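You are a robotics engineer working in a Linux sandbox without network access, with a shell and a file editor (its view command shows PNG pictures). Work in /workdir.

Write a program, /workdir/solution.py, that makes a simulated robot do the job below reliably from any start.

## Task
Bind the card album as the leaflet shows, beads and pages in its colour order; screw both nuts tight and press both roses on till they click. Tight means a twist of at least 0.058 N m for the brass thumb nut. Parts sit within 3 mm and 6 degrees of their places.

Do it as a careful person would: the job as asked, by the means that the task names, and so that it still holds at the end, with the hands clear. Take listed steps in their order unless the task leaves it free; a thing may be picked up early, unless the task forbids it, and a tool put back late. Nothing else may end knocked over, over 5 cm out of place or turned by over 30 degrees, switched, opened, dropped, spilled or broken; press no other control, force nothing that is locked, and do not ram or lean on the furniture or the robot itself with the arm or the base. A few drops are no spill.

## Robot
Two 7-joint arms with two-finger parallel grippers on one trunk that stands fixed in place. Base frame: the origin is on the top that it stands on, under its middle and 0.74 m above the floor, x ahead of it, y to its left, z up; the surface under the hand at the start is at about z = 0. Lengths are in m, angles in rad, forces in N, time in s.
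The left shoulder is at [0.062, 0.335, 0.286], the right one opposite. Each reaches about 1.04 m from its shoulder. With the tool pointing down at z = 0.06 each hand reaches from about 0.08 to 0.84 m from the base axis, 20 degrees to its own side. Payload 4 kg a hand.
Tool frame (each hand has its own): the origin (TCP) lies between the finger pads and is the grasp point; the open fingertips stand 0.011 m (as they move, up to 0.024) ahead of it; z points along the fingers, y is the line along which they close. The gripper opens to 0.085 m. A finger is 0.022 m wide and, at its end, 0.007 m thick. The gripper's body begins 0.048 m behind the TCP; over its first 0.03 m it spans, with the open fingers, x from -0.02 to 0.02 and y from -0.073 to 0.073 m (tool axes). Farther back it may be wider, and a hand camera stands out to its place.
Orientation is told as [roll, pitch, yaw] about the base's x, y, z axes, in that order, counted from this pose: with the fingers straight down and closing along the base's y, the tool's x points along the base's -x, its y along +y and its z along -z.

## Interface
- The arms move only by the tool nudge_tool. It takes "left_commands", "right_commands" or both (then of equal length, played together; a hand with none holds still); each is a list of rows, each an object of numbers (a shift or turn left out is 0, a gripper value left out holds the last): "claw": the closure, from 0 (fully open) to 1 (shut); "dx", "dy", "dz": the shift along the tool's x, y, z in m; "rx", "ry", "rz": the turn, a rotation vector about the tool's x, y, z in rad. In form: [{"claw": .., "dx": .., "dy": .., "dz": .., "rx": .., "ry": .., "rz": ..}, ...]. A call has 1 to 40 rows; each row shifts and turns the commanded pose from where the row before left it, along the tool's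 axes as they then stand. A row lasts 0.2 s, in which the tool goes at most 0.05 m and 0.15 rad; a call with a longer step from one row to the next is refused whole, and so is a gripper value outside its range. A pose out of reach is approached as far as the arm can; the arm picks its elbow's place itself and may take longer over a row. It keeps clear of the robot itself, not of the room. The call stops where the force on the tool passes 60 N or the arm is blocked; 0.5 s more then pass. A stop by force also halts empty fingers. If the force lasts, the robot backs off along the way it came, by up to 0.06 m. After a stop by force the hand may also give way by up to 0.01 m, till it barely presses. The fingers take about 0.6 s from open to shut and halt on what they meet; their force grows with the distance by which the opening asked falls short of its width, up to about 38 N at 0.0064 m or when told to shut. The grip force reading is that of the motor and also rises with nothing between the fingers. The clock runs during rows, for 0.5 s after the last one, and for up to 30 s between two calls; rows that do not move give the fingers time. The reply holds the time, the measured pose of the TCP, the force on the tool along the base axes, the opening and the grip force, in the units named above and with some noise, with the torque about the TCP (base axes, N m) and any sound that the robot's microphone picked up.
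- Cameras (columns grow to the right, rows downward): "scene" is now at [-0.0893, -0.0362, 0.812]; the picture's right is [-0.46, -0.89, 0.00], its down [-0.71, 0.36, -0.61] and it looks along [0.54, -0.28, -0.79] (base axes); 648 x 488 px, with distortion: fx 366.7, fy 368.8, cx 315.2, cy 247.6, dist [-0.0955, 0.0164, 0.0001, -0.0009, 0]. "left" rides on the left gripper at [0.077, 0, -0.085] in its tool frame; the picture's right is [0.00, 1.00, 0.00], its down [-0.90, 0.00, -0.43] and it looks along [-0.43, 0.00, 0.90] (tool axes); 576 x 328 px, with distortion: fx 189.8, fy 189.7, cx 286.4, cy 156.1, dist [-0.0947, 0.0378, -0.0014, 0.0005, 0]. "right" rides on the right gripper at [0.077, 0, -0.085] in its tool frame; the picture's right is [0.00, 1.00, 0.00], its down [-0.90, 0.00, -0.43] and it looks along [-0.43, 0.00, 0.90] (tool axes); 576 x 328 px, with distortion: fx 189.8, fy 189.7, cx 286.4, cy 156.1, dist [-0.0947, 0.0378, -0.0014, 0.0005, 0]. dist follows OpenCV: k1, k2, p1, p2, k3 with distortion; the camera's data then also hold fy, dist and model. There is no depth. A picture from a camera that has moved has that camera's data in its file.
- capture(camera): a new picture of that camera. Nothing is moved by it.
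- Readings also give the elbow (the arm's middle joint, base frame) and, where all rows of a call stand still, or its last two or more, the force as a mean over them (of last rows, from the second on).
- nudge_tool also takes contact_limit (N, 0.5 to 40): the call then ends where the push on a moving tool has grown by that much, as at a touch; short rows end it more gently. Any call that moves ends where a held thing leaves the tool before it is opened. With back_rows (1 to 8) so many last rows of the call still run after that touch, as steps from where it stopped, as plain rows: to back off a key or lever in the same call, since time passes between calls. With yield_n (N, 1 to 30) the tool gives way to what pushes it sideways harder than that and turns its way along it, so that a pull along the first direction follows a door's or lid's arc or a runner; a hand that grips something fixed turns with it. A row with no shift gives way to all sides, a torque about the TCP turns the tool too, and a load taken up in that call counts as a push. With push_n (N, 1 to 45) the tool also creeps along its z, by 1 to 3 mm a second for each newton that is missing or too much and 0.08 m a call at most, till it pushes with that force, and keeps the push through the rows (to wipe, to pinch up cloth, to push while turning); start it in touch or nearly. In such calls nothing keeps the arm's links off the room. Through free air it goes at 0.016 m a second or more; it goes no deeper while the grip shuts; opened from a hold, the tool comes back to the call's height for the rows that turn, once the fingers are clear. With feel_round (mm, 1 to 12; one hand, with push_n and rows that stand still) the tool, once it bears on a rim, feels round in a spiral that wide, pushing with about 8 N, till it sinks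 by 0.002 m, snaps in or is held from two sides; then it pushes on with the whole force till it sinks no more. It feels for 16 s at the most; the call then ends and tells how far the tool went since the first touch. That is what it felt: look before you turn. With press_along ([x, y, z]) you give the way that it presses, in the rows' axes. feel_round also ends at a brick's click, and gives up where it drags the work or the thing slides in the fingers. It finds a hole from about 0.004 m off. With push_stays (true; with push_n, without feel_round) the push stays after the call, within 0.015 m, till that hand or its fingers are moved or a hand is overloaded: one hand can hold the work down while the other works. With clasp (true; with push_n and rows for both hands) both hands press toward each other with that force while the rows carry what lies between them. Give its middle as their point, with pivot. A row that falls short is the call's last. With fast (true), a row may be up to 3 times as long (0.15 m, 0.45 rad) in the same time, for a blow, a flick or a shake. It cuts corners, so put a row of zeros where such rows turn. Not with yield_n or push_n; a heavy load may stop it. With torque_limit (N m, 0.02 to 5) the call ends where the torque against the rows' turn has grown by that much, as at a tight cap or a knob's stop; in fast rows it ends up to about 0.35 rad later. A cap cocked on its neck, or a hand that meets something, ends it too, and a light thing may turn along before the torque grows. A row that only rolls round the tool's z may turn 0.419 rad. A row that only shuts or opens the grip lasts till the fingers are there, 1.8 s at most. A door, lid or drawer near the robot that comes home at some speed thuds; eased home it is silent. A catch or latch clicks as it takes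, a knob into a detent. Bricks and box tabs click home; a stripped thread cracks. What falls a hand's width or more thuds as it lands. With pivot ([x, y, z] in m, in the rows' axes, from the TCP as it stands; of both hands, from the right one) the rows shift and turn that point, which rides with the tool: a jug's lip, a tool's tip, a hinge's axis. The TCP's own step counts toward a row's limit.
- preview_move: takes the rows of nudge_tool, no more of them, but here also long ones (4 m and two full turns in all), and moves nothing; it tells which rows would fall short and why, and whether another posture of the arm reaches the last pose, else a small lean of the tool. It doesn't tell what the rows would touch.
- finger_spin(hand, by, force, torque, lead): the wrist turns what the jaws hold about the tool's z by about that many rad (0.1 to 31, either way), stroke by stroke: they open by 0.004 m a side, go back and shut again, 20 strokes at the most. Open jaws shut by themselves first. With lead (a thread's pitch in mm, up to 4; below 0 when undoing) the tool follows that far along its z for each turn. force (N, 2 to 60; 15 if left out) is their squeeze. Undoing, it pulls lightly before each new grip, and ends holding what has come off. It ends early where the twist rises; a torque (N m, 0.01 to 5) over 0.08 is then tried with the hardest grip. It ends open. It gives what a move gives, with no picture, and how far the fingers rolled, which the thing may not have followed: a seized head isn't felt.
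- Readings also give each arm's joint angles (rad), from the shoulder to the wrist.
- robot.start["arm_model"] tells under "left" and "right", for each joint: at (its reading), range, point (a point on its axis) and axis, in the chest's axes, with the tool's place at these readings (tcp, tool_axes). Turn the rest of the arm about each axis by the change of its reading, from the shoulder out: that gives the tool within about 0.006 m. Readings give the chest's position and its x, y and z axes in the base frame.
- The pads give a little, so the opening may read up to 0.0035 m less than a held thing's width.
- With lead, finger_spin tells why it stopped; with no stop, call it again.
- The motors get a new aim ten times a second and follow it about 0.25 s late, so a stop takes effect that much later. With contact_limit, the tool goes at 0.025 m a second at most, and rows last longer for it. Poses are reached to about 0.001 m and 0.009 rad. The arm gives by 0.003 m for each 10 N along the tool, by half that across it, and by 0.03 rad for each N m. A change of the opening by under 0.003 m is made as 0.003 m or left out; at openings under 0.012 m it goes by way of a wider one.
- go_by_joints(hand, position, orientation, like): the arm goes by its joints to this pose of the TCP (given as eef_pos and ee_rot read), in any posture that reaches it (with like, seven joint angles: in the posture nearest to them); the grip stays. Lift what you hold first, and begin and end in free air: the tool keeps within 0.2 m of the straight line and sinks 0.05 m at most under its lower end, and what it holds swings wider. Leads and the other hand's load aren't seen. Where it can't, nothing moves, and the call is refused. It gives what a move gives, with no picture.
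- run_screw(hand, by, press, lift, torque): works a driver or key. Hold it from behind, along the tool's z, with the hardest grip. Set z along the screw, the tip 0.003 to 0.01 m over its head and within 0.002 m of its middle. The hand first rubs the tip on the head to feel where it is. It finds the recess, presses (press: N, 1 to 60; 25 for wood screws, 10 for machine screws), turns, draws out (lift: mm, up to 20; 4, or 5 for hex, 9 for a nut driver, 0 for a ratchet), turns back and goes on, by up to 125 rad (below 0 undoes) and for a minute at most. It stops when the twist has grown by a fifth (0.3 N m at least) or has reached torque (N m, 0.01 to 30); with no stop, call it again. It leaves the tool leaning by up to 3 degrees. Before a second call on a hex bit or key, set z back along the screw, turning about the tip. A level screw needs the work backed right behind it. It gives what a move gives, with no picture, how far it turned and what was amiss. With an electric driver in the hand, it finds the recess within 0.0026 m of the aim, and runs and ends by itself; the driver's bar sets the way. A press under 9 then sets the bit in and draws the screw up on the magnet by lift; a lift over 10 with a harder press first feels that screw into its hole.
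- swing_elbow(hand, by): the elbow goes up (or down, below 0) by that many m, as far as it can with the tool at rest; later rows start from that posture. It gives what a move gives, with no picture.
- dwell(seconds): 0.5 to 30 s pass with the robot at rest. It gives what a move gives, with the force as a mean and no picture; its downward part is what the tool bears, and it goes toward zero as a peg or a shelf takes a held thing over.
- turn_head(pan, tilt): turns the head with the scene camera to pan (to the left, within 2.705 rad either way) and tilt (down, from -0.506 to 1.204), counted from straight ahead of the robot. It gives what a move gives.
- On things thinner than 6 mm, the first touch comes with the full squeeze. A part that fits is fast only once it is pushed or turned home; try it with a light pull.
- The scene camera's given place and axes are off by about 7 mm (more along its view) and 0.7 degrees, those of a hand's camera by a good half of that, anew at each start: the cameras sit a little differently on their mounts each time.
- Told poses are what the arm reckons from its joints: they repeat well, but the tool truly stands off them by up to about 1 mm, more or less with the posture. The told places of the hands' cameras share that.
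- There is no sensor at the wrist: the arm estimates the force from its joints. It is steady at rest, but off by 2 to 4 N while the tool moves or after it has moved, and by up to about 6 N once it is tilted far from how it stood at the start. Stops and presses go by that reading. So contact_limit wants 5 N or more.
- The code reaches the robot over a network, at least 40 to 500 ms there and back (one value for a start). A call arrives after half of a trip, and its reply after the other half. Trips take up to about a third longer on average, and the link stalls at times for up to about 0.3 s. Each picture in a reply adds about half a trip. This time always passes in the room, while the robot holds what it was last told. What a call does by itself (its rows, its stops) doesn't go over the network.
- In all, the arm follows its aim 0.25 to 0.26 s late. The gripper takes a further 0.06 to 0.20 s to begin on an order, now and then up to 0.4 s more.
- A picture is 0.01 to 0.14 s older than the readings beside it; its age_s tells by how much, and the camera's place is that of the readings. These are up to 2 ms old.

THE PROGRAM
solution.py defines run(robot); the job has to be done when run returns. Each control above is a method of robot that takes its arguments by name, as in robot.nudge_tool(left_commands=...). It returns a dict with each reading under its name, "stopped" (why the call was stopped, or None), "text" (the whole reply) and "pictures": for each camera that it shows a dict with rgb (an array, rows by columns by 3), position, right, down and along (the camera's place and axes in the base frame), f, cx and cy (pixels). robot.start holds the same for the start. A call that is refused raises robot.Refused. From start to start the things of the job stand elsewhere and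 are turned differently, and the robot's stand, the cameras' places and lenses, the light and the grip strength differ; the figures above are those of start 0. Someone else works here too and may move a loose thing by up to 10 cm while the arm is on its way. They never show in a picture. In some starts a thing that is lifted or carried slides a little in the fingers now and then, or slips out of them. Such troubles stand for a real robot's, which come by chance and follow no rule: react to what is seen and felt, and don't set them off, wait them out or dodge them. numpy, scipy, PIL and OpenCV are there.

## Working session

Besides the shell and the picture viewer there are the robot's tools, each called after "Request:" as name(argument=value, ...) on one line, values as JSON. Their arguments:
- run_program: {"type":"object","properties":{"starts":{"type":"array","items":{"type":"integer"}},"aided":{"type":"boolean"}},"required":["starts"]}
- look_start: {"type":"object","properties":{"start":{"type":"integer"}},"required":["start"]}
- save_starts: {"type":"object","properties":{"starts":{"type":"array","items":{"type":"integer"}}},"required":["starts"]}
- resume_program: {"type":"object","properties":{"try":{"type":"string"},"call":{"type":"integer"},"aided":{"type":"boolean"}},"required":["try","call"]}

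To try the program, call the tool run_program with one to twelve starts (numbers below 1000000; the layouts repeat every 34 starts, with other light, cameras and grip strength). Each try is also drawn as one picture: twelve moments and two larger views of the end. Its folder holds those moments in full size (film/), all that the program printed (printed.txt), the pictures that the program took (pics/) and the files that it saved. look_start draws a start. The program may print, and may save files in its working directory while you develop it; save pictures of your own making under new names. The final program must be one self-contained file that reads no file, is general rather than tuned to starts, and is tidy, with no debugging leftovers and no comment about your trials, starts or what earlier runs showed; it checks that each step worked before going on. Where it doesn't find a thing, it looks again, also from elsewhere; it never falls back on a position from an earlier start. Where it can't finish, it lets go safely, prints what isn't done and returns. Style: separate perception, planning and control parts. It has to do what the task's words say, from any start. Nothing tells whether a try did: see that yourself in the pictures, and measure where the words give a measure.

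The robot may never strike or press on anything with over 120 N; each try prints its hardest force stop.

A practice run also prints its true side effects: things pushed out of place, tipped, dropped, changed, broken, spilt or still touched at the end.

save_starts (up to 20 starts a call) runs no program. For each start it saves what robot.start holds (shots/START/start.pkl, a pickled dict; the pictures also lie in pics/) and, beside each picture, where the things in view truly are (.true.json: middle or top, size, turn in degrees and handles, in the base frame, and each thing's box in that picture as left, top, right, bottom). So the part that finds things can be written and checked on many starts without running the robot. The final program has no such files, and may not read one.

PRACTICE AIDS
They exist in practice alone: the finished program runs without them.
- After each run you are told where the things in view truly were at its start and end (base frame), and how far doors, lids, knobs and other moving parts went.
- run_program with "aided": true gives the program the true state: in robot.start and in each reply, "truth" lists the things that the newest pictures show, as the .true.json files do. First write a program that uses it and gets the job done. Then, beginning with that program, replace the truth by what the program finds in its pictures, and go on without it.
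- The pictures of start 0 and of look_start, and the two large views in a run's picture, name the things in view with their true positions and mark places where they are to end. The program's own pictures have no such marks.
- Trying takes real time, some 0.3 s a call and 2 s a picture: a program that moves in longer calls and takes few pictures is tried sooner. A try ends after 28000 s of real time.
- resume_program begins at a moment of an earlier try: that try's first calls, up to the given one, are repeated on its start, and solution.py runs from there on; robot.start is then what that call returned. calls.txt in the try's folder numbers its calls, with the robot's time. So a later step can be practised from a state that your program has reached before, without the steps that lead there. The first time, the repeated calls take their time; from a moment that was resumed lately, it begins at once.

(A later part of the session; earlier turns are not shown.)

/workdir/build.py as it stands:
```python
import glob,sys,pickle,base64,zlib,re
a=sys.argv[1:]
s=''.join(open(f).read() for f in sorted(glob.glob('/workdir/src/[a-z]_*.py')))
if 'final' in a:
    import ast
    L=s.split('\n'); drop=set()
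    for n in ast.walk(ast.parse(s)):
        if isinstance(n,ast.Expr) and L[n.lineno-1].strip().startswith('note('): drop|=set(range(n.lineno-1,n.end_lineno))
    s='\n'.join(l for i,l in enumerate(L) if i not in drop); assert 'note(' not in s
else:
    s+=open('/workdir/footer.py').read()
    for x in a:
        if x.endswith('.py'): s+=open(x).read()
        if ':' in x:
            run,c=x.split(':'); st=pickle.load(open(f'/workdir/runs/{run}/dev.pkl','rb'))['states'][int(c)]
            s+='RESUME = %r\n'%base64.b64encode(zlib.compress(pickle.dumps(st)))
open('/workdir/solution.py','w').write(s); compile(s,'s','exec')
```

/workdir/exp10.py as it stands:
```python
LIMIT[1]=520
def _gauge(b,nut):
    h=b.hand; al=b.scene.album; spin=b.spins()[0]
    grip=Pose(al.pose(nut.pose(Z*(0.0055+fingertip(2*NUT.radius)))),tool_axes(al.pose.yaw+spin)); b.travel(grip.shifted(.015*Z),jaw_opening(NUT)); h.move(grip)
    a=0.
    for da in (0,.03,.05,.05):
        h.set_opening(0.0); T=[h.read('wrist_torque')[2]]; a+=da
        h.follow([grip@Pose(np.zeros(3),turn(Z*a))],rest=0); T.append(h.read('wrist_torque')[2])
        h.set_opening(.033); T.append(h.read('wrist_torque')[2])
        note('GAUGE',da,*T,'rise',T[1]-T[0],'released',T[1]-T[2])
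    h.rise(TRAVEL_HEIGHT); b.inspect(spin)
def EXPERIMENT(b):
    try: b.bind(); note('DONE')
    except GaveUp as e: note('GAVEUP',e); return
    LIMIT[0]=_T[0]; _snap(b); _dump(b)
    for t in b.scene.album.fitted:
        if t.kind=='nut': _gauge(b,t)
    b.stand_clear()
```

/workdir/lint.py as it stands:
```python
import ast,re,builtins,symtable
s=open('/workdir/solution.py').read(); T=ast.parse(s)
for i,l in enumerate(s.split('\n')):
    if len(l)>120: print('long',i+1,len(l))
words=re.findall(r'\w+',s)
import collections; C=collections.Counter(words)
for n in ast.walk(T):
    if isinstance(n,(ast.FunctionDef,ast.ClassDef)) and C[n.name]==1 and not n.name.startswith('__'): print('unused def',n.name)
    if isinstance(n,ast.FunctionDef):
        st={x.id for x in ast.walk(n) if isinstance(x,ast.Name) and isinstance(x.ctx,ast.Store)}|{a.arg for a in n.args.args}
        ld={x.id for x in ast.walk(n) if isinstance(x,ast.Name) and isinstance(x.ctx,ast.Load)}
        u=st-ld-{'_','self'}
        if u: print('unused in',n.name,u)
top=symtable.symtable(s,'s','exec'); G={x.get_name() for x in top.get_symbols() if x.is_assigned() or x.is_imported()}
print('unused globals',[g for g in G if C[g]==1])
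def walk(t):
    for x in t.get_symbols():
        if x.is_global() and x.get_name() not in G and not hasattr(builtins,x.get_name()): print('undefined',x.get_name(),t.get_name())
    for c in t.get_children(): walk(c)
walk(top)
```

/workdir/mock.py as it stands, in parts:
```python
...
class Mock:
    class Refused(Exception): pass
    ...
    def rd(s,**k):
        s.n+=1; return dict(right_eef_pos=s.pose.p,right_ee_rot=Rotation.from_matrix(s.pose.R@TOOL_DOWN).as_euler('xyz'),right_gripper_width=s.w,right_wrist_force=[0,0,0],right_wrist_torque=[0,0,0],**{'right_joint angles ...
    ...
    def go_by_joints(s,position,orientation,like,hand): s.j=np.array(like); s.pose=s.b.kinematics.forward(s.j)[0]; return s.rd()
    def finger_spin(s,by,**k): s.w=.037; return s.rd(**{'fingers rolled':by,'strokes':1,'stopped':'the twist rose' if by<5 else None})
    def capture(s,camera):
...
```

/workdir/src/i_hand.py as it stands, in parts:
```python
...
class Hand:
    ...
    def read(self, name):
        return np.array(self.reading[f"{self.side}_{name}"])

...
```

Request:
run_program(starts=[411,412,420,422,423,428,430,433,438,439,440,441], aided=true)

```text
start 411: the program ran to its end; ended at 425 s after 132 calls; force stops 0; side effects: none; picture: runs/021_start411/film.png
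truly, at the start (base frame, m): album back cover middle [0.61, -0.15, 0.044], turned 0.0 degrees; spacer bead middle [0.442, -0.088, 0.011], turned -51.0 degrees; spacer bead middle [0.725, -0.165, 0.011], turned -159.0 degrees; album page middle [0.853, -0.122, 0.012], turned -85.0 degrees; spacer bead middle [0.747, -0.297, 0.011], turned -12.0 degrees; spacer bead middle [0.367, -0.372, 0.011], turned -42.0 degrees; album page middle [0.261, -0.277, 0.012], turned 75.0 degrees; spacer bead middle [0.521, -0.056, 0.011], turned -103.0 degrees; spacer bead middle [0.716, -0.212, 0.011], turned -176.0 degrees; album page middle [0.335, -0.115, 0.012], turned 1.0 degrees; spacer bead middle [0.472, -0.201, 0.011], turned 170.0 degrees; spacer bead middle [0.48, -0.33, 0.011], turned 98.0 degrees; album page middle [0.879, -0.302, 0.012], turned 64.0 degrees; spacer bead middle [0.493, -0.248, 0.011], turned -7.0 degrees; spacer bead middle [0.432, -0.331, 0.011], turned 129.0 degrees; album front cover middle [0.615, -0.333, 0.013], turned -163.0 degrees
truly, at the end (base frame, m): album back cover middle [0.543, -0.125, 0.044], turned 72.0 degrees; spacer bead middle [0.442, -0.085, 0.011], turned -37.0 degrees; spacer bead middle [0.725, -0.165, 0.011], turned -159.0 degrees; album page middle [0.853, -0.122, 0.012], turned -85.0 degrees; spacer bead middle [0.747, -0.297, 0.011], turned -12.0 degrees; spacer bead middle [0.367, -0.372, 0.011], turned -42.0 degrees; album page middle [0.261, -0.277, 0.012], turned 75.0 degrees; spacer bead middle [0.541, -0.029, 0.011], turned -28.0 degrees; spacer bead middle [0.716, -0.213, 0.011], turned -175.0 degrees; album page middle [0.335, -0.115, 0.012], turned 1.0 degrees; spacer bead middle [0.707, -0.244, 0.011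], turned 129.0 degrees; spacer bead middle [0.48, -0.33, 0.011], turned 98.0 degrees; album page middle [0.879, -0.302, 0.012], turned 64.0 degrees; spacer bead middle [0.573, -0.027, 0.011], turned -7.0 degrees; spacer bead middle [0.432, -0.331, 0.011], turned 129.0 degrees; album front cover middle [0.612, -0.384, 0.012], turned -176.0 degrees
ould not be screwed tight")
<run_path>.GaveUp: a nut could not be screwed tight

start 412: the program ran to its end; ended at 553 s after 166 calls; force stops 0; side effects: none; picture: runs/021_start412/film.png
truly, at the start (base frame, m): album back cover middle [0.553, -0.147, 0.044], turned 1.0 degrees; spacer bead middle [0.372, -0.022, 0.011], turned 112.0 degrees; spacer bead middle [0.792, -0.379, 0.009], turned -48.0 degrees; album page middle [0.828, -0.108, 0.012], turned 3.0 degrees; spacer bead middle [0.395, -0.229, 0.011], turned -59.0 degrees; spacer bead middle [0.273, -0.374, 0.011], turned 65.0 degrees; album page middle [0.28, -0.276, 0.012], turned -2.0 degrees; spacer bead middle [0.464, -0.043, 0.011], turned 24.0 degrees; spacer bead middle [0.688, -0.311, 0.011], turned 114.0 degrees; album page middle [0.278, -0.116, 0.012], turned 2.0 degrees; spacer bead middle [0.454, -0.389, 0.008], turned -172.0 degrees; spacer bead middle [0.851, -0.016, 0.011], turned -96.0 degrees; album page middle [0.892, -0.279, 0.012], turned 175.0 degrees; spacer bead middle [0.412, -0.334, 0.011], turned 121.0 degrees; spacer bead middle [0.672, -0.218, 0.011], turned 52.0 degrees; album front cover middle [0.548, -0.336, 0.013], turned -99.0 degrees
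truly, at the end (base frame, m): album back cover middle [0.528, -0.134, 0.044], turned 26.0 degrees; spacer bead middle [0.372, -0.022, 0.011], turned 112.0 degrees; spacer bead middle [0.792, -0.379, 0.009], turned -48.0 degrees; album page middle [0.828, -0.108, 0.012], turned 3.0 degrees; spacer bead middle [0.343, -0.189, 0.011], turned 38.0 degrees; spacer bead middle [0.273, -0.374, 0.011], turned 65.0 degrees; album page middle [0.28, -0.276, 0.012], turned -2.0 degrees; spacer bead middle [0.468, -0.036, 0.011], turned 37.0 degrees; spacer bead middle [0.688, -0.311, 0.011], turned 114.0 degrees; album page middle [0.278, -0.116, 0.012], turned 2.0 degrees; spacer bead middle [0.454, -0.389, 0.008], turned -172.0 degrees; spacer bead middle [0.851, -0.016, 0.011], turned -96.0 degrees; album page middle [0.892, -0.279, 0.012], turned 175.0 degrees; spacer bead middle [0.412, -0.334, 0.011], turned 121.0 degrees; spacer bead middle [0.672, -0.218, 0.011], turned 52.0 degrees; album front cover middle [0.536, -0.376, 0.013], turned -98.0 degrees
ould not be screwed tight")
<run_path>.GaveUp: a nut could not be screwed tight

start 420: the program ran to its end; ended at 295 s after 85 calls; force stops 0; side effects: none; picture: runs/021_start420/film.png
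truly, at the start (base frame, m): album back cover middle [0.563, -0.152, 0.044], turned -1.0 degrees; spacer bead middle [0.624, -0.043, 0.011], turned 45.0 degrees; spacer bead middle [0.713, -0.365, 0.011], turned 161.0 degrees; album page middle [0.838, -0.085, 0.012], turned -166.0 degrees; spacer bead middle [0.778, -0.333, 0.011], turned 45.0 degrees; spacer bead middle [0.452, -0.376, 0.011], turned -6.0 degrees; album page middle [0.286, -0.272, 0.012], turned -4.0 degrees; spacer bead middle [0.691, -0.037, 0.011], turned -155.0 degrees; spacer bead middle [0.74, -0.237, 0.011], turned -28.0 degrees; album page middle [0.288, -0.112, 0.012], turned 0.0 degrees; spacer bead middle [0.403, -0.167, 0.011], turned 111.0 degrees; spacer bead middle [0.47, -0.256, 0.011], turned 5.0 degrees; album page middle [0.896, -0.289, 0.012], turned -136.0 degrees; spacer bead middle [0.268, -0.361, 0.011], turned -26.0 degrees; spacer bead middle [0.665, -0.26, 0.011], turned -101.0 degrees; album front cover middle [0.56, -0.312, 0.013], turned 0.0 degrees
truly, at the end (base frame, m): album back cover middle [0.568, -0.173, 0.044], turned -23.0 degrees; spacer bead middle [0.624, -0.043, 0.011], turned 45.0 degrees; spacer bead middle [0.713, -0.365, 0.011], turned 161.0 degrees; album page middle [0.838, -0.085, 0.012], turned -166.0 degrees; spacer bead middle [0.778, -0.333, 0.011], turned 45.0 degrees; spacer bead middle [0.452, -0.376, 0.011], turned -6.0 degrees; album page middle [0.286, -0.272, 0.012], turned -4.0 degrees; spacer bead middle [0.691, -0.037, 0.011], turned -155.0 degrees; spacer bead middle [0.74, -0.237, 0.011], turned -28.0 degrees; album page middle [0.288, -0.112, 0.012], turned 0.0 degrees; spacer bead middle [0.403, -0.167, 0.011], turned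 111.0 degrees; spacer bead middle [0.47, -0.256, 0.011], turned 5.0 degrees; album page middle [0.896, -0.289, 0.012], turned -136.0 degrees; spacer bead middle [0.268, -0.361, 0.011], turned -26.0 degrees; spacer bead middle [0.665, -0.26, 0.011], turned -101.0 degrees; album front cover middle [0.56, -0.314, 0.013], turned -1.0 degrees

start 422: the program ran to its end; ended at 319 s after 95 calls; force stops 0; side effects: none; picture: runs/021_start422/film.png
truly, at the start (base frame, m): album back cover middle [0.559, -0.15, 0.044], turned -1.0 degrees; spacer bead middle [0.636, -0.059, 0.011], turned 85.0 degrees; spacer bead middle [0.677, -0.305, 0.011], turned -114.0 degrees; album page middle [0.867, -0.077, 0.012], turned -4.0 degrees; spacer bead middle [0.465, -0.265, 0.011], turned -127.0 degrees; spacer bead middle [0.434, -0.33, 0.011], turned -77.0 degrees; album page middle [0.214, -0.321, 0.012], turned 142.0 degrees; spacer bead middle [0.408, -0.022, 0.011], turned 19.0 degrees; spacer bead middle [0.733, -0.285, 0.011], turned -153.0 degrees; album page middle [0.285, -0.109, 0.012], turned 0.0 degrees; spacer bead middle [0.725, -0.328, 0.011], turned -44.0 degrees; spacer bead middle [0.407, -0.251, 0.011], turned 132.0 degrees; album page middle [0.864, -0.293, 0.012], turned -64.0 degrees; spacer bead middle [0.463, -0.207, 0.011], turned 34.0 degrees; spacer bead middle [0.392, -0.356, 0.011], turned -54.0 degrees; album front cover middle [0.556, -0.309, 0.013], turned 0.0 degrees
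truly, at the end (base frame, m): album back cover middle [0.499, -0.244, 0.044], turned -137.0 degrees; spacer bead middle [0.636, -0.059, 0.011], turned 85.0 degrees; spacer bead middle [0.677, -0.305, 0.011], turned -114.0 degrees; album page middle [0.867, -0.077, 0.012], turned -4.0 degrees; spacer bead middle [0.416, -0.219, 0.011], turned -163.0 degrees; spacer bead middle [0.434, -0.33, 0.011], turned -77.0 degrees; album page middle [0.214, -0.321, 0.012], turned 142.0 degrees; spacer bead middle [0.408, -0.022, 0.011], turned 19.0 degrees; spacer bead middle [0.733, -0.285, 0.011], turned -153.0 degrees; album page middle [0.285, -0.109, 0.012], turned 0.0 degrees; spacer bead middle [0.725, -0.328, 0.011], turned -44.0 degrees; spacer bead middle [0.407, -0.251, 0.011], turned 132.0 degrees; album page middle [0.864, -0.293, 0.012], turned -64.0 degrees; spacer bead middle [0.45, -0.191, 0.011], turned 46.0 degrees; spacer bead middle [0.392, -0.356, 0.011], turned -54.0 degrees; album front cover middle [0.529, -0.388, 0.011], turned -11.0 degrees

start 423: the program ran to its end; ended at 447 s after 136 calls; force stops 0; side effects: none; picture: runs/021_start423/film.png
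truly, at the start (base frame, m): album back cover middle [0.56, -0.15, 0.044], turned 0.0 degrees; spacer bead middle [0.378, -0.146, 0.011], turned -121.0 degrees; spacer bead middle [0.716, -0.246, 0.011], turned -111.0 degrees; album page middle [0.888, -0.081, 0.012], turned -71.0 degrees; spacer bead middle [0.339, -0.367, 0.011], turned -145.0 degrees; album page middle [0.229, -0.295, 0.012], turned 146.0 degrees; spacer bead middle [0.704, -0.1, 0.011], turned -58.0 degrees; spacer bead middle [0.792, -0.364, 0.011], turned -82.0 degrees; album page middle [0.285, -0.115, 0.012], turned 1.0 degrees; spacer bead middle [0.427, -0.181, 0.011], turned 121.0 degrees; spacer bead middle [0.661, -0.31, 0.011], turned -178.0 degrees; album page middle [0.835, -0.275, 0.012], turned -2.0 degrees; spacer bead middle [0.42, -0.275, 0.011], turned -100.0 degrees; spacer bead middle [0.469, -0.264, 0.011], turned -101.0 degrees; album front cover middle [0.56, -0.31, 0.013], turned 1.0 degrees; brass thumb nut middle [0.601, -0.05, 0.013], turned -14.0 degrees
truly, at the end (base frame, m): album back cover middle [0.496, -0.127, 0.044], turned 73.0 degrees; spacer bead middle [0.37, -0.127, 0.011], turned -119.0 degrees; spacer bead middle [0.716, -0.246, 0.011], turned -111.0 degrees; album page middle [0.888, -0.081, 0.012], turned -71.0 degrees; spacer bead middle [0.749, -0.172, 0.011], turned -16.0 degrees; spacer bead middle [0.339, -0.367, 0.011], turned -145.0 degrees; album page middle [0.229, -0.295, 0.012], turned 146.0 degrees; spacer bead middle [0.704, -0.1, 0.011], turned -58.0 degrees; spacer bead middle [0.792, -0.364, 0.011], turned -82.0 degrees; album page middle [0.285, -0.115, 0.012], turned 1.0 degrees; spacer bead middle [0.654, -0.256, 0.011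], turned 98.0 degrees; spacer bead middle [0.661, -0.31, 0.011], turned -178.0 degrees; album page middle [0.835, -0.275, 0.012], turned -2.0 degrees; spacer bead middle [0.381, -0.267, 0.011], turned -63.0 degrees; spacer bead middle [0.512, -0.029, 0.011], turned -95.0 degrees; album front cover middle [0.531, -0.389, 0.011], turned -13.0 degrees
ould not be screwed tight")
<run_path>.GaveUp: a nut could not be screwed tight

start 428: the program ran to its end; ended at 311 s after 85 calls; force stops 0; side effects: none; picture: runs/021_start428/film.png
truly, at the start (base frame, m): album back cover middle [0.56, -0.15, 0.044], turned 0.0 degrees; spacer bead middle [0.538, -0.048, 0.011], turned -138.0 degrees; spacer bead middle [0.785, -0.366, 0.011], turned -102.0 degrees; album page middle [0.883, -0.093, 0.012], turned -163.0 degrees; spacer bead middle [0.71, -0.244, 0.011], turned -173.0 degrees; spacer bead middle [0.446, -0.367, 0.011], turned 103.0 degrees; album page middle [0.241, -0.33, 0.012], turned 59.0 degrees; spacer bead middle [0.345, -0.025, 0.011], turned 159.0 degrees; spacer bead middle [0.47, -0.197, 0.011], turned -50.0 degrees; album page middle [0.285, -0.115, 0.012], turned 1.0 degrees; spacer bead middle [0.421, -0.209, 0.011], turned -13.0 degrees; spacer bead middle [0.663, -0.26, 0.011], turned 100.0 degrees; album page middle [0.903, -0.263, 0.012], turned -175.0 degrees; spacer bead middle [0.283, -0.204, 0.011], turned -24.0 degrees; spacer bead middle [0.356, -0.39, 0.008], turned 179.0 degrees; album front cover middle [0.56, -0.31, 0.013], turned 1.0 degrees
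truly, at the end (base frame, m): album back cover middle [0.572, -0.178, 0.044], turned -24.0 degrees; spacer bead middle [0.538, -0.048, 0.011], turned -138.0 degrees; spacer bead middle [0.785, -0.366, 0.011], turned -102.0 degrees; album page middle [0.883, -0.093, 0.012], turned -163.0 degrees; spacer bead middle [0.71, -0.244, 0.011], turned -173.0 degrees; spacer bead middle [0.446, -0.367, 0.011], turned 103.0 degrees; album page middle [0.241, -0.33, 0.012], turned 59.0 degrees; spacer bead middle [0.345, -0.025, 0.011], turned 159.0 degrees; spacer bead middle [0.47, -0.197, 0.011], turned -50.0 degrees; album page middle [0.285, -0.115, 0.012], turned 1.0 degrees; spacer bead middle [0.421, -0.209, 0.011], turned -13.0 degrees; spacer bead middle [0.663, -0.26, 0.011], turned 100.0 degrees; album page middle [0.903, -0.263, 0.012], turned -175.0 degrees; spacer bead middle [0.283, -0.204, 0.011], turned -24.0 degrees; spacer bead middle [0.356, -0.39, 0.008], turned 179.0 degrees; album front cover middle [0.558, -0.317, 0.013], turned -3.0 degrees

start 430: the program ran to its end; ended at 458 s after 118 calls; force stops 0; side effects: none; picture: runs/021_start430/film.png
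truly, at the start (base frame, m): album back cover middle [0.525, -0.145, 0.044], turned 66.0 degrees; spacer bead middle [0.681, -0.049, 0.011], turned -131.0 degrees; spacer bead middle [0.741, -0.327, 0.011], turned -149.0 degrees; album page middle [0.888, -0.118, 0.012], turned 115.0 degrees; spacer bead middle [0.678, -0.16, 0.011], turned -1.0 degrees; spacer bead middle [0.318, -0.23, 0.011], turned -151.0 degrees; album page middle [0.205, -0.281, 0.012], turned 14.0 degrees; spacer bead middle [0.449, -0.037, 0.011], turned -175.0 degrees; spacer bead middle [0.743, -0.229, 0.011], turned -6.0 degrees; album page middle [0.289, -0.11, 0.012], turned 0.0 degrees; spacer bead middle [0.396, -0.376, 0.011], turned -146.0 degrees; spacer bead middle [0.668, -0.37, 0.011], turned -68.0 degrees; album page middle [0.836, -0.278, 0.012], turned -3.0 degrees; spacer bead middle [0.595, -0.318, 0.011], turned 23.0 degrees; spacer bead middle [0.677, -0.199, 0.011], turned -18.0 degrees; album front cover middle [0.511, -0.334, 0.013], turned 90.0 degrees
truly, at the end (base frame, m): album back cover middle [0.512, -0.268, 0.044], turned -145.0 degrees; spacer bead middle [0.681, -0.049, 0.011], turned -131.0 degrees; spacer bead middle [0.741, -0.327, 0.011], turned -149.0 degrees; album page middle [0.888, -0.118, 0.012], turned 115.0 degrees; spacer bead middle [0.684, -0.165, 0.011], turned 19.0 degrees; spacer bead middle [0.318, -0.23, 0.011], turned -151.0 degrees; album page middle [0.205, -0.281, 0.012], turned 14.0 degrees; spacer bead middle [0.449, -0.037, 0.011], turned -175.0 degrees; spacer bead middle [0.743, -0.229, 0.011], turned -6.0 degrees; album page middle [0.289, -0.11, 0.012], turned 0.0 degrees; spacer bead middle [0.365, -0.404, 0.005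], turned -118.0 degrees; spacer bead middle [0.668, -0.37, 0.011], turned -68.0 degrees; album page middle [0.836, -0.278, 0.012], turned -3.0 degrees; spacer bead middle [0.578, -0.36, 0.011], turned 59.0 degrees; spacer bead middle [0.69, -0.217, 0.011], turned 36.0 degrees; album front cover middle [0.438, -0.387, 0.011], turned 130.0 degrees

start 433: the program ran to its end; ended at 296 s after 86 calls; force stops 0; side effects: none; picture: runs/021_start433/film.png
truly, at the start (base frame, m): album back cover middle [0.566, -0.149, 0.044], turned -1.0 degrees; spacer bead middle [0.401, -0.066, 0.011], turned -132.0 degrees; spacer bead middle [0.668, -0.301, 0.011], turned 32.0 degrees; album page middle [0.897, -0.08, 0.012], turned -30.0 degrees; spacer bead middle [0.677, -0.197, 0.011], turned 170.0 degrees; spacer bead middle [0.423, -0.198, 0.011], turned 133.0 degrees; album page middle [0.29, -0.271, 0.012], turned -4.0 degrees; spacer bead middle [0.317, -0.008, 0.008], turned 10.0 degrees; spacer bead middle [0.802, -0.377, 0.011], turned 29.0 degrees; album page middle [0.292, -0.111, 0.012], turned 0.0 degrees; spacer bead middle [0.469, -0.306, 0.011], turned 147.0 degrees; spacer bead middle [0.426, -0.348, 0.011], turned 152.0 degrees; album page middle [0.84, -0.276, 0.012], turned -3.0 degrees; spacer bead middle [0.387, -0.374, 0.011], turned 168.0 degrees; spacer bead middle [0.267, -0.004, 0.008], turned 3.0 degrees; album front cover middle [0.565, -0.309, 0.013], turned 0.0 degrees
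truly, at the end (base frame, m): album back cover middle [0.576, -0.177, 0.044], turned -31.0 degrees; spacer bead middle [0.401, -0.066, 0.011], turned -132.0 degrees; spacer bead middle [0.668, -0.301, 0.011], turned 32.0 degrees; album page middle [0.897, -0.08, 0.012], turned -30.0 degrees; spacer bead middle [0.677, -0.197, 0.011], turned 170.0 degrees; spacer bead middle [0.423, -0.198, 0.011], turned 133.0 degrees; album page middle [0.29, -0.271, 0.012], turned -4.0 degrees; spacer bead middle [0.317, -0.008, 0.008], turned 10.0 degrees; spacer bead middle [0.802, -0.377, 0.011], turned 29.0 degrees; album page middle [0.292, -0.111, 0.012], turned 0.0 degrees; spacer bead middle [0.469, -0.306, 0.011], turned 147.0 degrees; spacer bead middle [0.426, -0.348, 0.011], turned 152.0 degrees; album page middle [0.84, -0.276, 0.012], turned -3.0 degrees; spacer bead middle [0.387, -0.374, 0.011], turned 168.0 degrees; spacer bead middle [0.267, -0.004, 0.008], turned 3.0 degrees; album front cover middle [0.563, -0.319, 0.013], turned -4.0 degrees

start 438: the program ran to its end; ended at 332 s after 97 calls; force stops 0; side effects: none; picture: runs/021_start438/film.png
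truly, at the start (base frame, m): album back cover middle [0.56, -0.15, 0.044], turned 0.0 degrees; spacer bead middle [0.486, -0.053, 0.011], turned -7.0 degrees; spacer bead middle [0.71, -0.254, 0.011], turned -159.0 degrees; album page middle [0.835, -0.115, 0.012], turned 2.0 degrees; spacer bead middle [0.446, -0.292, 0.011], turned 83.0 degrees; spacer bead middle [0.651, -0.194, 0.011], turned 126.0 degrees; album page middle [0.285, -0.275, 0.012], turned -3.0 degrees; spacer bead middle [0.39, -0.1, 0.011], turned 0.0 degrees; spacer bead middle [0.72, -0.181, 0.011], turned 17.0 degrees; album page middle [0.285, -0.115, 0.012], turned 1.0 degrees; spacer bead middle [0.473, -0.362, 0.011], turned 33.0 degrees; spacer bead middle [0.422, -0.352, 0.011], turned 95.0 degrees; album page middle [0.904, -0.278, 0.012], turned 70.0 degrees; spacer bead middle [0.39, -0.16, 0.011], turned 0.0 degrees; spacer bead middle [0.376, -0.385, 0.009], turned 107.0 degrees; album front cover middle [0.583, -0.319, 0.013], turned 162.0 degrees
truly, at the end (base frame, m): album back cover middle [0.493, -0.13, 0.044], turned 71.0 degrees; spacer bead middle [0.486, -0.053, 0.011], turned -6.0 degrees; spacer bead middle [0.71, -0.254, 0.011], turned -159.0 degrees; album page middle [0.835, -0.115, 0.012], turned 2.0 degrees; spacer bead middle [0.402, -0.3, 0.011], turned 85.0 degrees; spacer bead middle [0.666, -0.212, 0.011], turned 120.0 degrees; album page middle [0.285, -0.275, 0.012], turned -3.0 degrees; spacer bead middle [0.389, -0.09, 0.011], turned 6.0 degrees; spacer bead middle [0.72, -0.181, 0.011], turned 17.0 degrees; album page middle [0.285, -0.115, 0.012], turned 1.0 degrees; spacer bead middle [0.473, -0.362, 0.011], turned 33.0 degrees; spacer bead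 middle [0.422, -0.352, 0.011], turned 95.0 degrees; album page middle [0.904, -0.278, 0.012], turned 70.0 degrees; spacer bead middle [0.369, -0.122, 0.011], turned 17.0 degrees; spacer bead middle [0.376, -0.385, 0.009], turned 107.0 degrees; album front cover middle [0.561, -0.389, 0.011], turned 180.0 degrees

start 439: the program ran to its end; ended at 431 s after 121 calls; force stops 0; side effects: none; picture: runs/021_start439/film.png
truly, at the start (base frame, m): album back cover middle [0.485, -0.166, 0.044], turned 89.0 degrees; spacer bead middle [0.431, -0.011, 0.008], turned 173.0 degrees; spacer bead middle [0.782, -0.361, 0.011], turned -42.0 degrees; album page middle [0.798, -0.055, 0.012], turned -164.0 degrees; spacer bead middle [0.629, -0.377, 0.011], turned 80.0 degrees; spacer bead middle [0.191, -0.373, 0.011], turned 32.0 degrees; album page middle [0.196, -0.281, 0.012], turned -2.0 degrees; spacer bead middle [0.329, -0.132, 0.011], turned 128.0 degrees; spacer bead middle [0.742, -0.337, 0.011], turned 143.0 degrees; album page middle [0.194, -0.121, 0.012], turned 2.0 degrees; spacer bead middle [0.37, -0.25, 0.011], turned 12.0 degrees; spacer bead middle [0.303, -0.266, 0.011], turned 82.0 degrees; album page middle [0.779, -0.24, 0.012], turned -95.0 degrees; spacer bead middle [0.573, -0.254, 0.011], turned 67.0 degrees; spacer bead middle [0.289, -0.181, 0.011], turned -24.0 degrees; album front cover middle [0.472, -0.313, 0.013], turned 2.0 degrees
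truly, at the end (base frame, m): album back cover middle [0.56, -0.265, 0.044], turned -81.0 degrees; spacer bead middle [0.431, -0.011, 0.008], turned 173.0 degrees; spacer bead middle [0.782, -0.361, 0.011], turned -42.0 degrees; album page middle [0.798, -0.055, 0.012], turned -164.0 degrees; spacer bead middle [0.629, -0.377, 0.011], turned 80.0 degrees; spacer bead middle [0.191, -0.373, 0.011], turned 32.0 degrees; album page middle [0.196, -0.281, 0.012], turned -2.0 degrees; spacer bead middle [0.329, -0.132, 0.011], turned 128.0 degrees; spacer bead middle [0.742, -0.337, 0.011], turned 143.0 degrees; album page middle [0.194, -0.121, 0.012], turned 2.0 degrees; spacer bead middle [0.37, -0.25, 0.011], turned 12.0 degrees; spacer bead middle [0.303, -0.266, 0.011], turned 82.0 degrees; album page middle [0.779, -0.24, 0.012], turned -95.0 degrees; spacer bead middle [0.496, -0.304, 0.011], turned -12.0 degrees; spacer bead middle [0.289, -0.181, 0.011], turned -24.0 degrees; album front cover middle [0.429, -0.33, 0.013], turned 10.0 degrees

start 440: the program ran to its end; ended at 420 s after 134 calls; force stops 0; side effects: none; picture: runs/021_start440/film.png
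truly, at the start (base frame, m): album back cover middle [0.56, -0.15, 0.044], turned 0.0 degrees; spacer bead middle [0.473, -0.059, 0.011], turned -37.0 degrees; spacer bead middle [0.673, -0.198, 0.011], turned -161.0 degrees; album page middle [0.871, -0.125, 0.012], turned 60.0 degrees; spacer bead middle [0.747, -0.356, 0.011], turned 49.0 degrees; spacer bead middle [0.443, -0.336, 0.011], turned 112.0 degrees; album page middle [0.265, -0.299, 0.012], turned 127.0 degrees; spacer bead middle [0.527, -0.047, 0.011], turned 28.0 degrees; spacer bead middle [0.729, -0.216, 0.011], turned 45.0 degrees; album page middle [0.285, -0.115, 0.012], turned 1.0 degrees; spacer bead middle [0.399, -0.171, 0.011], turned -80.0 degrees; spacer bead middle [0.676, -0.347, 0.011], turned -86.0 degrees; album page middle [0.904, -0.298, 0.012], turned 96.0 degrees; spacer bead middle [0.457, -0.272, 0.011], turned 106.0 degrees; spacer bead middle [0.44, -0.22, 0.011], turned 0.0 degrees; album front cover middle [0.56, -0.31, 0.013], turned 1.0 degrees
truly, at the end (base frame, m): album back cover middle [0.485, -0.133, 0.044], turned 76.0 degrees; spacer bead middle [0.493, -0.034, 0.011], turned -25.0 degrees; spacer bead middle [0.673, -0.198, 0.011], turned -161.0 degrees; album page middle [0.871, -0.125, 0.012], turned 60.0 degrees; spacer bead middle [0.747, -0.356, 0.011], turned 49.0 degrees; spacer bead middle [0.443, -0.336, 0.011], turned 112.0 degrees; album page middle [0.265, -0.299, 0.012], turned 127.0 degrees; spacer bead middle [0.544, -0.037, 0.011], turned 28.0 degrees; spacer bead middle [0.729, -0.216, 0.011], turned 45.0 degrees; album page middle [0.285, -0.115, 0.012], turned 1.0 degrees; spacer bead middle [0.403, -0.071, 0.011], turned -11.0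 degrees; spacer bead middle [0.676, -0.347, 0.011], turned -86.0 degrees; album page middle [0.904, -0.298, 0.012], turned 96.0 degrees; spacer bead middle [0.425, -0.056, 0.011], turned 76.0 degrees; spacer bead middle [0.634, -0.096, 0.011], turned 77.0 degrees; album front cover middle [0.535, -0.39, 0.011], turned -13.0 degrees
ould not be screwed tight")
<run_path>.GaveUp: a nut could not be screwed tight

start 441: the program ran to its end; ended at 304 s after 85 calls; force stops 0; side effects: none; picture: runs/021_start441/film.png
truly, at the start (base frame, m): album back cover middle [0.562, -0.151, 0.044], turned -1.0 degrees; spacer bead middle [0.688, -0.019, 0.009], turned 31.0 degrees; spacer bead middle [0.76, -0.383, 0.011], turned 167.0 degrees; album page middle [0.909, -0.106, 0.012], turned -166.0 degrees; spacer bead middle [0.654, -0.188, 0.011], turned 82.0 degrees; spacer bead middle [0.332, -0.277, 0.011], turned -50.0 degrees; album page middle [0.232, -0.275, 0.012], turned 84.0 degrees; spacer bead middle [0.379, -0.021, 0.011], turned 18.0 degrees; spacer bead middle [0.688, -0.291, 0.011], turned 35.0 degrees; album page middle [0.288, -0.11, 0.012], turned 0.0 degrees; spacer bead middle [0.687, -0.255, 0.011], turned -5.0 degrees; spacer bead middle [0.464, -0.174, 0.011], turned -140.0 degrees; album page middle [0.835, -0.281, 0.012], turned -3.0 degrees; spacer bead middle [0.312, -0.375, 0.011], turned 51.0 degrees; spacer bead middle [0.459, -0.243, 0.011], turned 127.0 degrees; album front cover middle [0.559, -0.311, 0.013], turned 0.0 degrees
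truly, at the end (base frame, m): album back cover middle [0.573, -0.192, 0.044], turned -49.0 degrees; spacer bead middle [0.688, -0.019, 0.009], turned 31.0 degrees; spacer bead middle [0.76, -0.383, 0.011], turned 167.0 degrees; album page middle [0.909, -0.106, 0.012], turned -166.0 degrees; spacer bead middle [0.666, -0.207, 0.011], turned 109.0 degrees; spacer bead middle [0.332, -0.277, 0.011], turned -50.0 degrees; album page middle [0.232, -0.275, 0.012], turned 84.0 degrees; spacer bead middle [0.379, -0.021, 0.011], turned 18.0 degrees; spacer bead middle [0.688, -0.291, 0.011], turned 35.0 degrees; album page middle [0.288, -0.11, 0.012], turned 0.0 degrees; spacer bead middle [0.687, -0.255, 0.011], turned -5.0 degrees; spacer bead middle [0.464, -0.174, 0.011], turned -140.0 degrees; album page middle [0.835, -0.281, 0.012], turned -3.0 degrees; spacer bead middle [0.312, -0.375, 0.011], turned 51.0 degrees; spacer bead middle [0.459, -0.243, 0.011], turned 127.0 degrees; album front cover middle [0.55, -0.339, 0.013], turned -5.0 degrees
```

```bash
cd /workdir; grep -c REFUSED runs/021_*/notes.txt | tr '\n' ' '; for r in 411 420 422 433; do echo == $r; grep -E 'REFUSED|twist [0-9]|album |seated|SEATED|DONE' runs/021_start$r/notes.txt | sed 's/the twist at the wrist rose to the torque asked for/TIGHT/; s/the controller broke the call off; the robot may have moved/BROKE/g' | cut -c1-130; done
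```

```text
runs/021_start411/notes.txt:0 runs/021_start412/notes.txt:0 runs/021_start420/notes.txt:0 runs/021_start422/notes.txt:0 runs/021_start423/notes.txt:0 runs/021_start428/notes.txt:0 runs/021_start430/notes.txt:0 runs/021_start433/notes.txt:0 runs/021_start438/notes.txt:0 runs/021_start439/notes.txt:0 runs/021_start440/notes.txt:0 runs/021_start441/notes.txt:0 == 411
c22 p8 t54 album True [0.6401 0.2582 0.    ] -0.026 0.779
c34 p11 t132 twist 17.000 17.000 6 None  [-0.6  0.2 -2.9] 0.038
c40 p12 t143 album True [ 4.3  -4.99  0.  ] -6.761 0.416
c40 p12 t143 seated nut [-0.2652 -0.65   -0.6738] [ 0. -0.  0.] 0.809
c40 p12 t143 SEATED True
c43 p12 t170 twist 5.500 5.498 3 None  [ 0.6346 -0.4876 -0.6565] 0.038
c46 p12 t194 twist 5.500 5.498 3 None  [-0.27  0.21 -1.16] 0.038
c51 p13 t204 album True [  5.4  -15.97   0.  ] -14.358 0.439
c53 p14 t207 album True [-0.0855  0.2054  0.    ] -0.014 0.420
c53 p14 t207 seated nut [-0.2  -0.35 -1.29] [ 0. -0.  0.] 0.770
c56 p14 t220 twist 3.000 3.002 2 None  [-0.1186 -0.0554 -0.4965] 0.037
c61 p15 t229 album True [0.5365 0.1526 0.    ] -0.188 0.432
c61 p15 t229 seated nut [ 0.25 -0.17 -1.56] [ 0.  0. -0.] 0.778
c64 p15 t241 twist 3.000 3.002 2 None  [-0.4728  0.9629 -0.2845] 0.038
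c69 p16 t250 album True [0.6967 0.9482 0.    ] -0.600 0.441
c69 p16 t250 seated nut [-0.18 -0.3  -2.04] [ 0. -0. -0.] 0.792
c72 p16 t263 twist 3.000 3.002 2 None  [-0.32  1.81 -0.57] 0.038
c77 p17 t271 album True [ 1.8 -0.9  0. ] -3.116 0.415
c77 p17 t271 seated nut [-0.07 -0.31 -2.68] [ 0. -0. -0.] 0.780
c80 p17 t286 twist 3.000 3.002 2 None  [ 0.428  -0.4743 -0.3425] 0.038
c85 p18 t294 album True [-64.42 -73.2    0.  ] -105.336 0.311
c87 p19 t300 album True [ 0.0167 -0.4759  0.    ] -0.164 0.429
c87 p19 t300 seated nut [ 0.49  0.1  -1.71] [-0.  0. -0.] 0.771
c90 p19 t314 twist 3.000 3.002 2 None  [-0.31 -1.03 -0.15] 0.038
c95 p20 t322 album False [0. 0. 0.] 0.000 0.054
c97 p21 t324 album False [0. 0. 0.] 0.000 0.043
c99 p22 t327 album True [  1.8  121.58   0.  ] -171.989 0.351
c101 p23 t334 album True [-0.065   0.4436  0.    ] -0.154 0.422
c101 p23 t334 seated nut [ 0.21 -0.24 -2.74] [ 0. -0. -0.] 0.763
c107 p23 t371 twist 3.000 3.002 3 None  [-0.4117  0.4209  0.1295] 0.037
c112 p24 t377 album False [0. 0. 0.] 0.000 0.078
c114 p25 t380 album False [0. 0. 0.] 0.000 0.073
c116 p26 t383 album True [  13.3  -121.53    0.  ] -172.677 0.281
c118 p27 t390 album True [ 0.3838 -0.0222  0.    ] -0.072 0.428
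c118 p27 t390 seated nut [ 0.55 -0.04 -1.41] [ 0.  0. -0.] 0.773
c121 p27 t405 twist 3.000 3.002 2 None  [-1.05 -0.38 -0.05] 0.038
c126 p28 t413 album False [0. 0. 0.] 0.000 0.049
c128 p29 t415 album False [0. 0. 0.] 0.000 0.052
c130 p30 t418 album True [-30.84 119.33   0.  ] -172.078 0.302
c132 p31 t425 album True [-0.2757 -0.2699  0.    ] 0.018 0.454
c132 p31 t425 seated nut [ 0.42 -0.06 -1.83] [ 0.  0. -0.] 0.794
    b.tighten(nut); note('DONE'); b.stand_clear()
== 420
c22 p8 t56 album True [0.5238 0.1277 0.    ] 0.039 0.765
c34 p11 t134 twist 17.000 17.000 6 None  [ 0.4 -2.7 -1.8] 0.037
c40 p12 t145 album True [  5.3  -13.56   0.  ] -12.157 0.412
c42 p13 t147 album True [-0.1476 -0.1942  0.    ] 0.084 0.442
c42 p13 t147 seated nut [-0.1117 -0.5561 -0.3731] [ 0. -0.  0.] 0.800
c42 p13 t147 SEATED True
c45 p13 t173 twist 5.500 5.498 3 None  [-0.0244 -0.0389 -0.4495] 0.037
c48 p13 t197 twist 5.500 5.498 3 None  [ 0.1756  0.0611 -0.8495] 0.037
c53 p14 t208 album True [ 2.79 -7.6   0.  ] -8.508 0.409
c53 p14 t208 seated nut [ 0.3589 -0.2428 -0.7489] [ 0.  0. -0.] 0.779
c56 p14 t221 twist 3.000 3.002 2 None  [-0.4504 -0.5922 -0.2915] 0.037
c61 p15 t230 album True [-1.85  1.36  0.  ] 1.147 0.419
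c61 p15 t230 seated nut [-0.13 -0.29 -1.37] [ 0. -0.  0.] 0.806
c64 p15 t242 twist 3.000 3.002 2 None  [ 0.2786  0.1026 -0.2985] 0.037
c69 p16 t250 album True [-0.245   0.6507  0.    ] -0.055 0.431
c69 p16 t250 seated nut [ 0.59 -0.41 -1.07] [0. 0. 0.] 0.776
c72 p16 t264 twist 3.000 3.002 2 None  [ 0.3173 -0.5965 -0.5765] 0.037
c77 p17 t272 album True [-0.8629  0.1023  0.    ] 0.232 0.439
c77 p17 t272 seated nut [ 0.66 -0.29 -1.03] [-0.  0.  0.] 0.811
c80 p17 t290 twist 3.000 0.716 2 TIGHT  [ 0.5498  0.1753 -0.0765] 0.038
c84 p18 t293 album True [ 0.91 -2.34  0.  ] -2.521 0.432
c84 p18 t293 seated nut [ 0.41 -0.36 -1.69] [ 0.  0. -0.] 0.797
c84 p18 t293 DONE
== 422
c22 p8 t57 album True [0.3475 0.1985 0.    ] -0.016 0.735
c34 p11 t134 twist 17.000 17.000 6 None  [ 0.6  0.3 -2.2] 0.036
c40 p12 t145 album True [  8.   -14.23   0.  ] -15.688 0.448
c42 p13 t148 album True [0.3633 0.0091 0.    ] -0.104 0.411
c42 p13 t148 seated nut [ 0.4315 -0.4211 -0.1111] [ 0.  0. -0.] 0.740
c42 p13 t148 SEATED True
c45 p13 t174 twist 5.500 5.498 3 None  [-0.04 -0.68 -1.22] 0.038
c48 p13 t198 twist 5.500 5.498 3 None  [-0.24  0.82 -2.42] 0.038
c53 p14 t209 album True [ 2.33 -9.36  0.  ] -8.767 0.450
c53 p14 t209 seated nut [ 0.   -0.5  -1.67] [ 0. -0.  0.] 0.754
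c56 p14 t222 twist 3.000 3.002 2 None  [-0.5565  0.4267 -0.3665] 0.038
c61 p15 t230 album True [-0.5346 -0.0029  0.    ] -1.360 0.407
c61 p15 t230 seated nut [-0.26 -0.1  -1.42] [ 0. -0.  0.] 0.750
c64 p15 t244 twist 3.000 3.002 2 None  [ 0.3699  0.11   -0.6605] 0.036
c69 p16 t252 album True [ 1.24 -0.25  0.  ] -0.785 0.409
c69 p16 t252 seated nut [-0.13 -0.07 -1.53] [ 0. -0.  0.] 0.742
c72 p16 t264 twist 3.000 3.002 2 None  [ 0.3561 -0.9059 -0.3135] 0.036
c77 p17 t272 album True [ 0.1162 -0.3984  0.    ] 0.026 0.402
c77 p17 t272 seated nut [-0.   -0.11 -2.39] [ 0. -0.  0.] 0.765
c80 p17 t285 twist 3.000 3.002 2 None  [ 0.3603 -0.6964 -0.2035] 0.038
c85 p18 t293 album True [-69.79 -69.66   0.  ] -106.480 0.330
c87 p19 t298 album True [ 0.5455 -0.8557  0.    ] -0.329 0.420
c87 p19 t298 seated nut [-0.04 -0.08 -2.49] [ 0. -0. -0.] 0.710
c90 p19 t314 twist 3.000 0.035 2 TIGHT  [-0.4712  0.2799  0.0075] 0.037
c94 p20 t317 album True [-2.69 -0.08  0.  ] -2.217 0.432
c94 p20 t317 seated nut [ 0.   -0.12 -2.24] [ 0. -0.  0.] 0.721
c94 p20 t317 DONE
== 433
c22 p8 t53 album True [0.0248 0.3427 0.    ] 0.029 0.757
c35 p11 t134 twist 17.000 17.000 6 None  [-1.63  0.76 -0.5 ] 0.038
c41 p12 t146 album True [  8.64 -22.52   0.  ] -23.649 0.449
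c43 p13 t148 album True [-0.092  -0.0127  0.    ] 0.030 0.431
c43 p13 t148 seated nut [-0.1341 -0.4972  0.235 ] [ 0. -0. -0.] 0.791
c43 p13 t148 SEATED True
c46 p13 t174 twist 5.500 5.498 3 None  [-0.464  -0.2238 -0.0585] 0.038
c49 p13 t198 twist 5.500 5.498 3 None  [-0.064  -0.4238 -0.3585] 0.038
c54 p14 t208 album True [ 0.8293 -0.6281  0.    ] -0.143 0.426
c54 p14 t208 seated nut [-0.9469 -0.4146 -0.8227] [ 0. -0. -0.] 0.786
c57 p14 t221 twist 3.000 3.002 2 None  [ 0.0536  0.383  -0.5275] 0.038
c62 p15 t229 album True [ 1.22 -0.75  0.  ] -1.417 0.412
c62 p15 t229 seated nut [-0.01 -0.54 -1.59] [ 0. -0. -0.] 0.793
c65 p15 t242 twist 3.000 3.002 2 None  [-0.7452 -0.1173  0.0855] 0.038
c70 p16 t250 album True [-1.95  0.9   0.  ] -0.233 0.426
c70 p16 t250 seated nut [ 0.08 -0.33 -1.63] [ 0. -0. -0.] 0.792
c73 p16 t263 twist 3.000 3.002 2 None  [ 0.0965 -0.2933 -0.3495] 0.038
c78 p17 t271 album True [0.3304 0.1926 0.    ] -0.135 0.419
c78 p17 t271 seated nut [-0.2  -0.47 -2.47] [ 0. -0. -0.] 0.784
c81 p17 t289 twist 3.000 0.733 2 TIGHT  [ 0.5685 -0.9507  0.3245] 0.037
c85 p18 t293 album True [ 1.03 -5.37  0.  ] -5.070 0.414
c85 p18 t293 seated nut [ 0.06 -0.18 -1.82] [ 0. -0.  0.] 0.769
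c85 p18 t293 DONE
```

```bash
cd /workdir && for r in runs/016_start{0,1} runs/017_*; do echo == $r; grep -E 'SPIN|album ' $r/notes.txt | tail -n 5| cut -c1-170; done 2>/dev/null | head -60; for r in runs/019_* runs/020_start43[089]; do echo -n "$r: "; grep -A6 -E 'twist [0-9].*rose' $r/notes.txt | grep -E ' album ' | awk '{print $(NF-1)}' | tr '\n' ' '; echo; done
```

```text
== runs/016_start0
c51 p13 t169 SPIN 17.900 {'lead': 1.0} -5.886 [ 510.5 -186.9  101.5] ['fingers rolled: 17.907', 'strokes: 6']
c53 p14 t241 SPIN 17.900 {'lead': 1.0} -6.986 [ 510.9 -185.   100.4] ['fingers rolled: 16.93', 'strokes: 6']
c55 p15 t278 SPIN 17.900 {'lead': 1.0} -7.186 [ 511.2 -183.7  100.2] ['fingers rolled: 3.316', 'strokes: 4', 'stopped: the twist at the wrist rose to the torque asked for
c60 p17 t288 album [ 13.32 -36.27   0.  ] -653.141 [ 0.2998 -0.2664 -0.3908] 0.005 0.360
c62 p18 t292 album [ 0.3084 -0.486   0.    ] -4.714 [ 0.0952 -0.0313 -0.0584] 0.003 0.466
== runs/016_start1
c22 p8 t57 album [0.1058 0.5401 0.    ] 2.693 [-0.2432 -0.3436  0.3173] 0.004 0.779
c40 p12 t86 album [-1.66  1.87  0.  ] -11.586 [0.     0.     0.1508] 0.007 0.083
c58 p16 t114 album [-1.34 -0.27  0.  ] -14.990 [ 0.     0.    -0.241] 0.009 0.044
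== runs/017_start305
c22 p8 t50 album True [0.1545 0.4763 0.    ] 0.018 0.756
== runs/017_start317
c22 p8 t51 album True [ 0.6516 -0.3704  0.    ] 0.149 0.805
== runs/017_start319
c22 p8 t46 album True [ 0.739  -0.0964  0.    ] 0.111 0.772
== runs/017_start320
c22 p8 t46 album True [0.405  0.0735 0.    ] 0.008 0.791
== runs/017_start324
c22 p8 t56 album True [0.0547 0.2248 0.    ] -0.016 0.761
== runs/017_start325
c22 p8 t50 album True [-0.3743  0.5043  0.    ] 0.017 0.761
== runs/017_start327
c22 p8 t53 album True [-0.3645  0.8994  0.    ] -0.036 0.771
== runs/017_start328
c22 p8 t44 album True [ 0.2566 -0.3569  0.    ] 0.107 0.773
== runs/017_start332
c22 p8 t57 album True [0.4424 0.0243 0.    ] 0.094 0.767
== runs/017_start333
c22 p8 t50 album True [0.133  0.1775 0.    ] -0.120 0.795
== runs/017_start334
c22 p8 t51 album True [ 0.2201 -0.4044  0.    ] -0.007 0.755
== runs/017_start335
c22 p8 t48 album True [ 0.155  -0.3682  0.    ] 0.000 0.762
runs/019_start342: -0.199 0.000 
runs/019_start345: -1.579 -0.737 
runs/019_start351: -17.565 -0.152 0.000 
runs/019_start353: -0.226 0.000 
runs/019_start358: -0.001 0.000 
runs/019_start359: -0.149 -1.099 
runs/019_start361: -0.843 -1.693 
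runs/019_start362: 
runs/019_start366: -1.074 0.000 
runs/019_start367: -0.701 0.000 
runs/019_start368: -1.775 0.000 
runs/019_start369: 0.086 -0.750 
runs/020_start430: -0.015 0.000 
runs/020_start438: 0.061 0.000 
runs/020_start439: -0.136 0.000 
```

```bash
cd /workdir && echo 'LIMIT[1]=1200' > exp12.py && python - <<'E'
s=open('/workdir/mock.py').read()
s=s.replace("    def finger_spin(s,by,**k): s.w=.037;","    def dwell(s,seconds): return s.rd()\n    def finger_spin(s,by,**k):\n        s.k=getattr(s,'k',0)+1\n        if s.k in (2,5): s.w=.025; raise s.Refused('the controller broke the call off')\n        s.w=.037;")
open('/workdir/mock.py','w').write(s)
E
python mock.py 2>&1 | grep -E "twist|REFUSED|done|Error" | cut -c1-120 | head -20; python build.py final && python lint.py; python build.py exp12.py
```

```text
done 98
unused in square_candidates {'score'}
unused globals []
undefined self top
undefined boards top
undefined thing top
```

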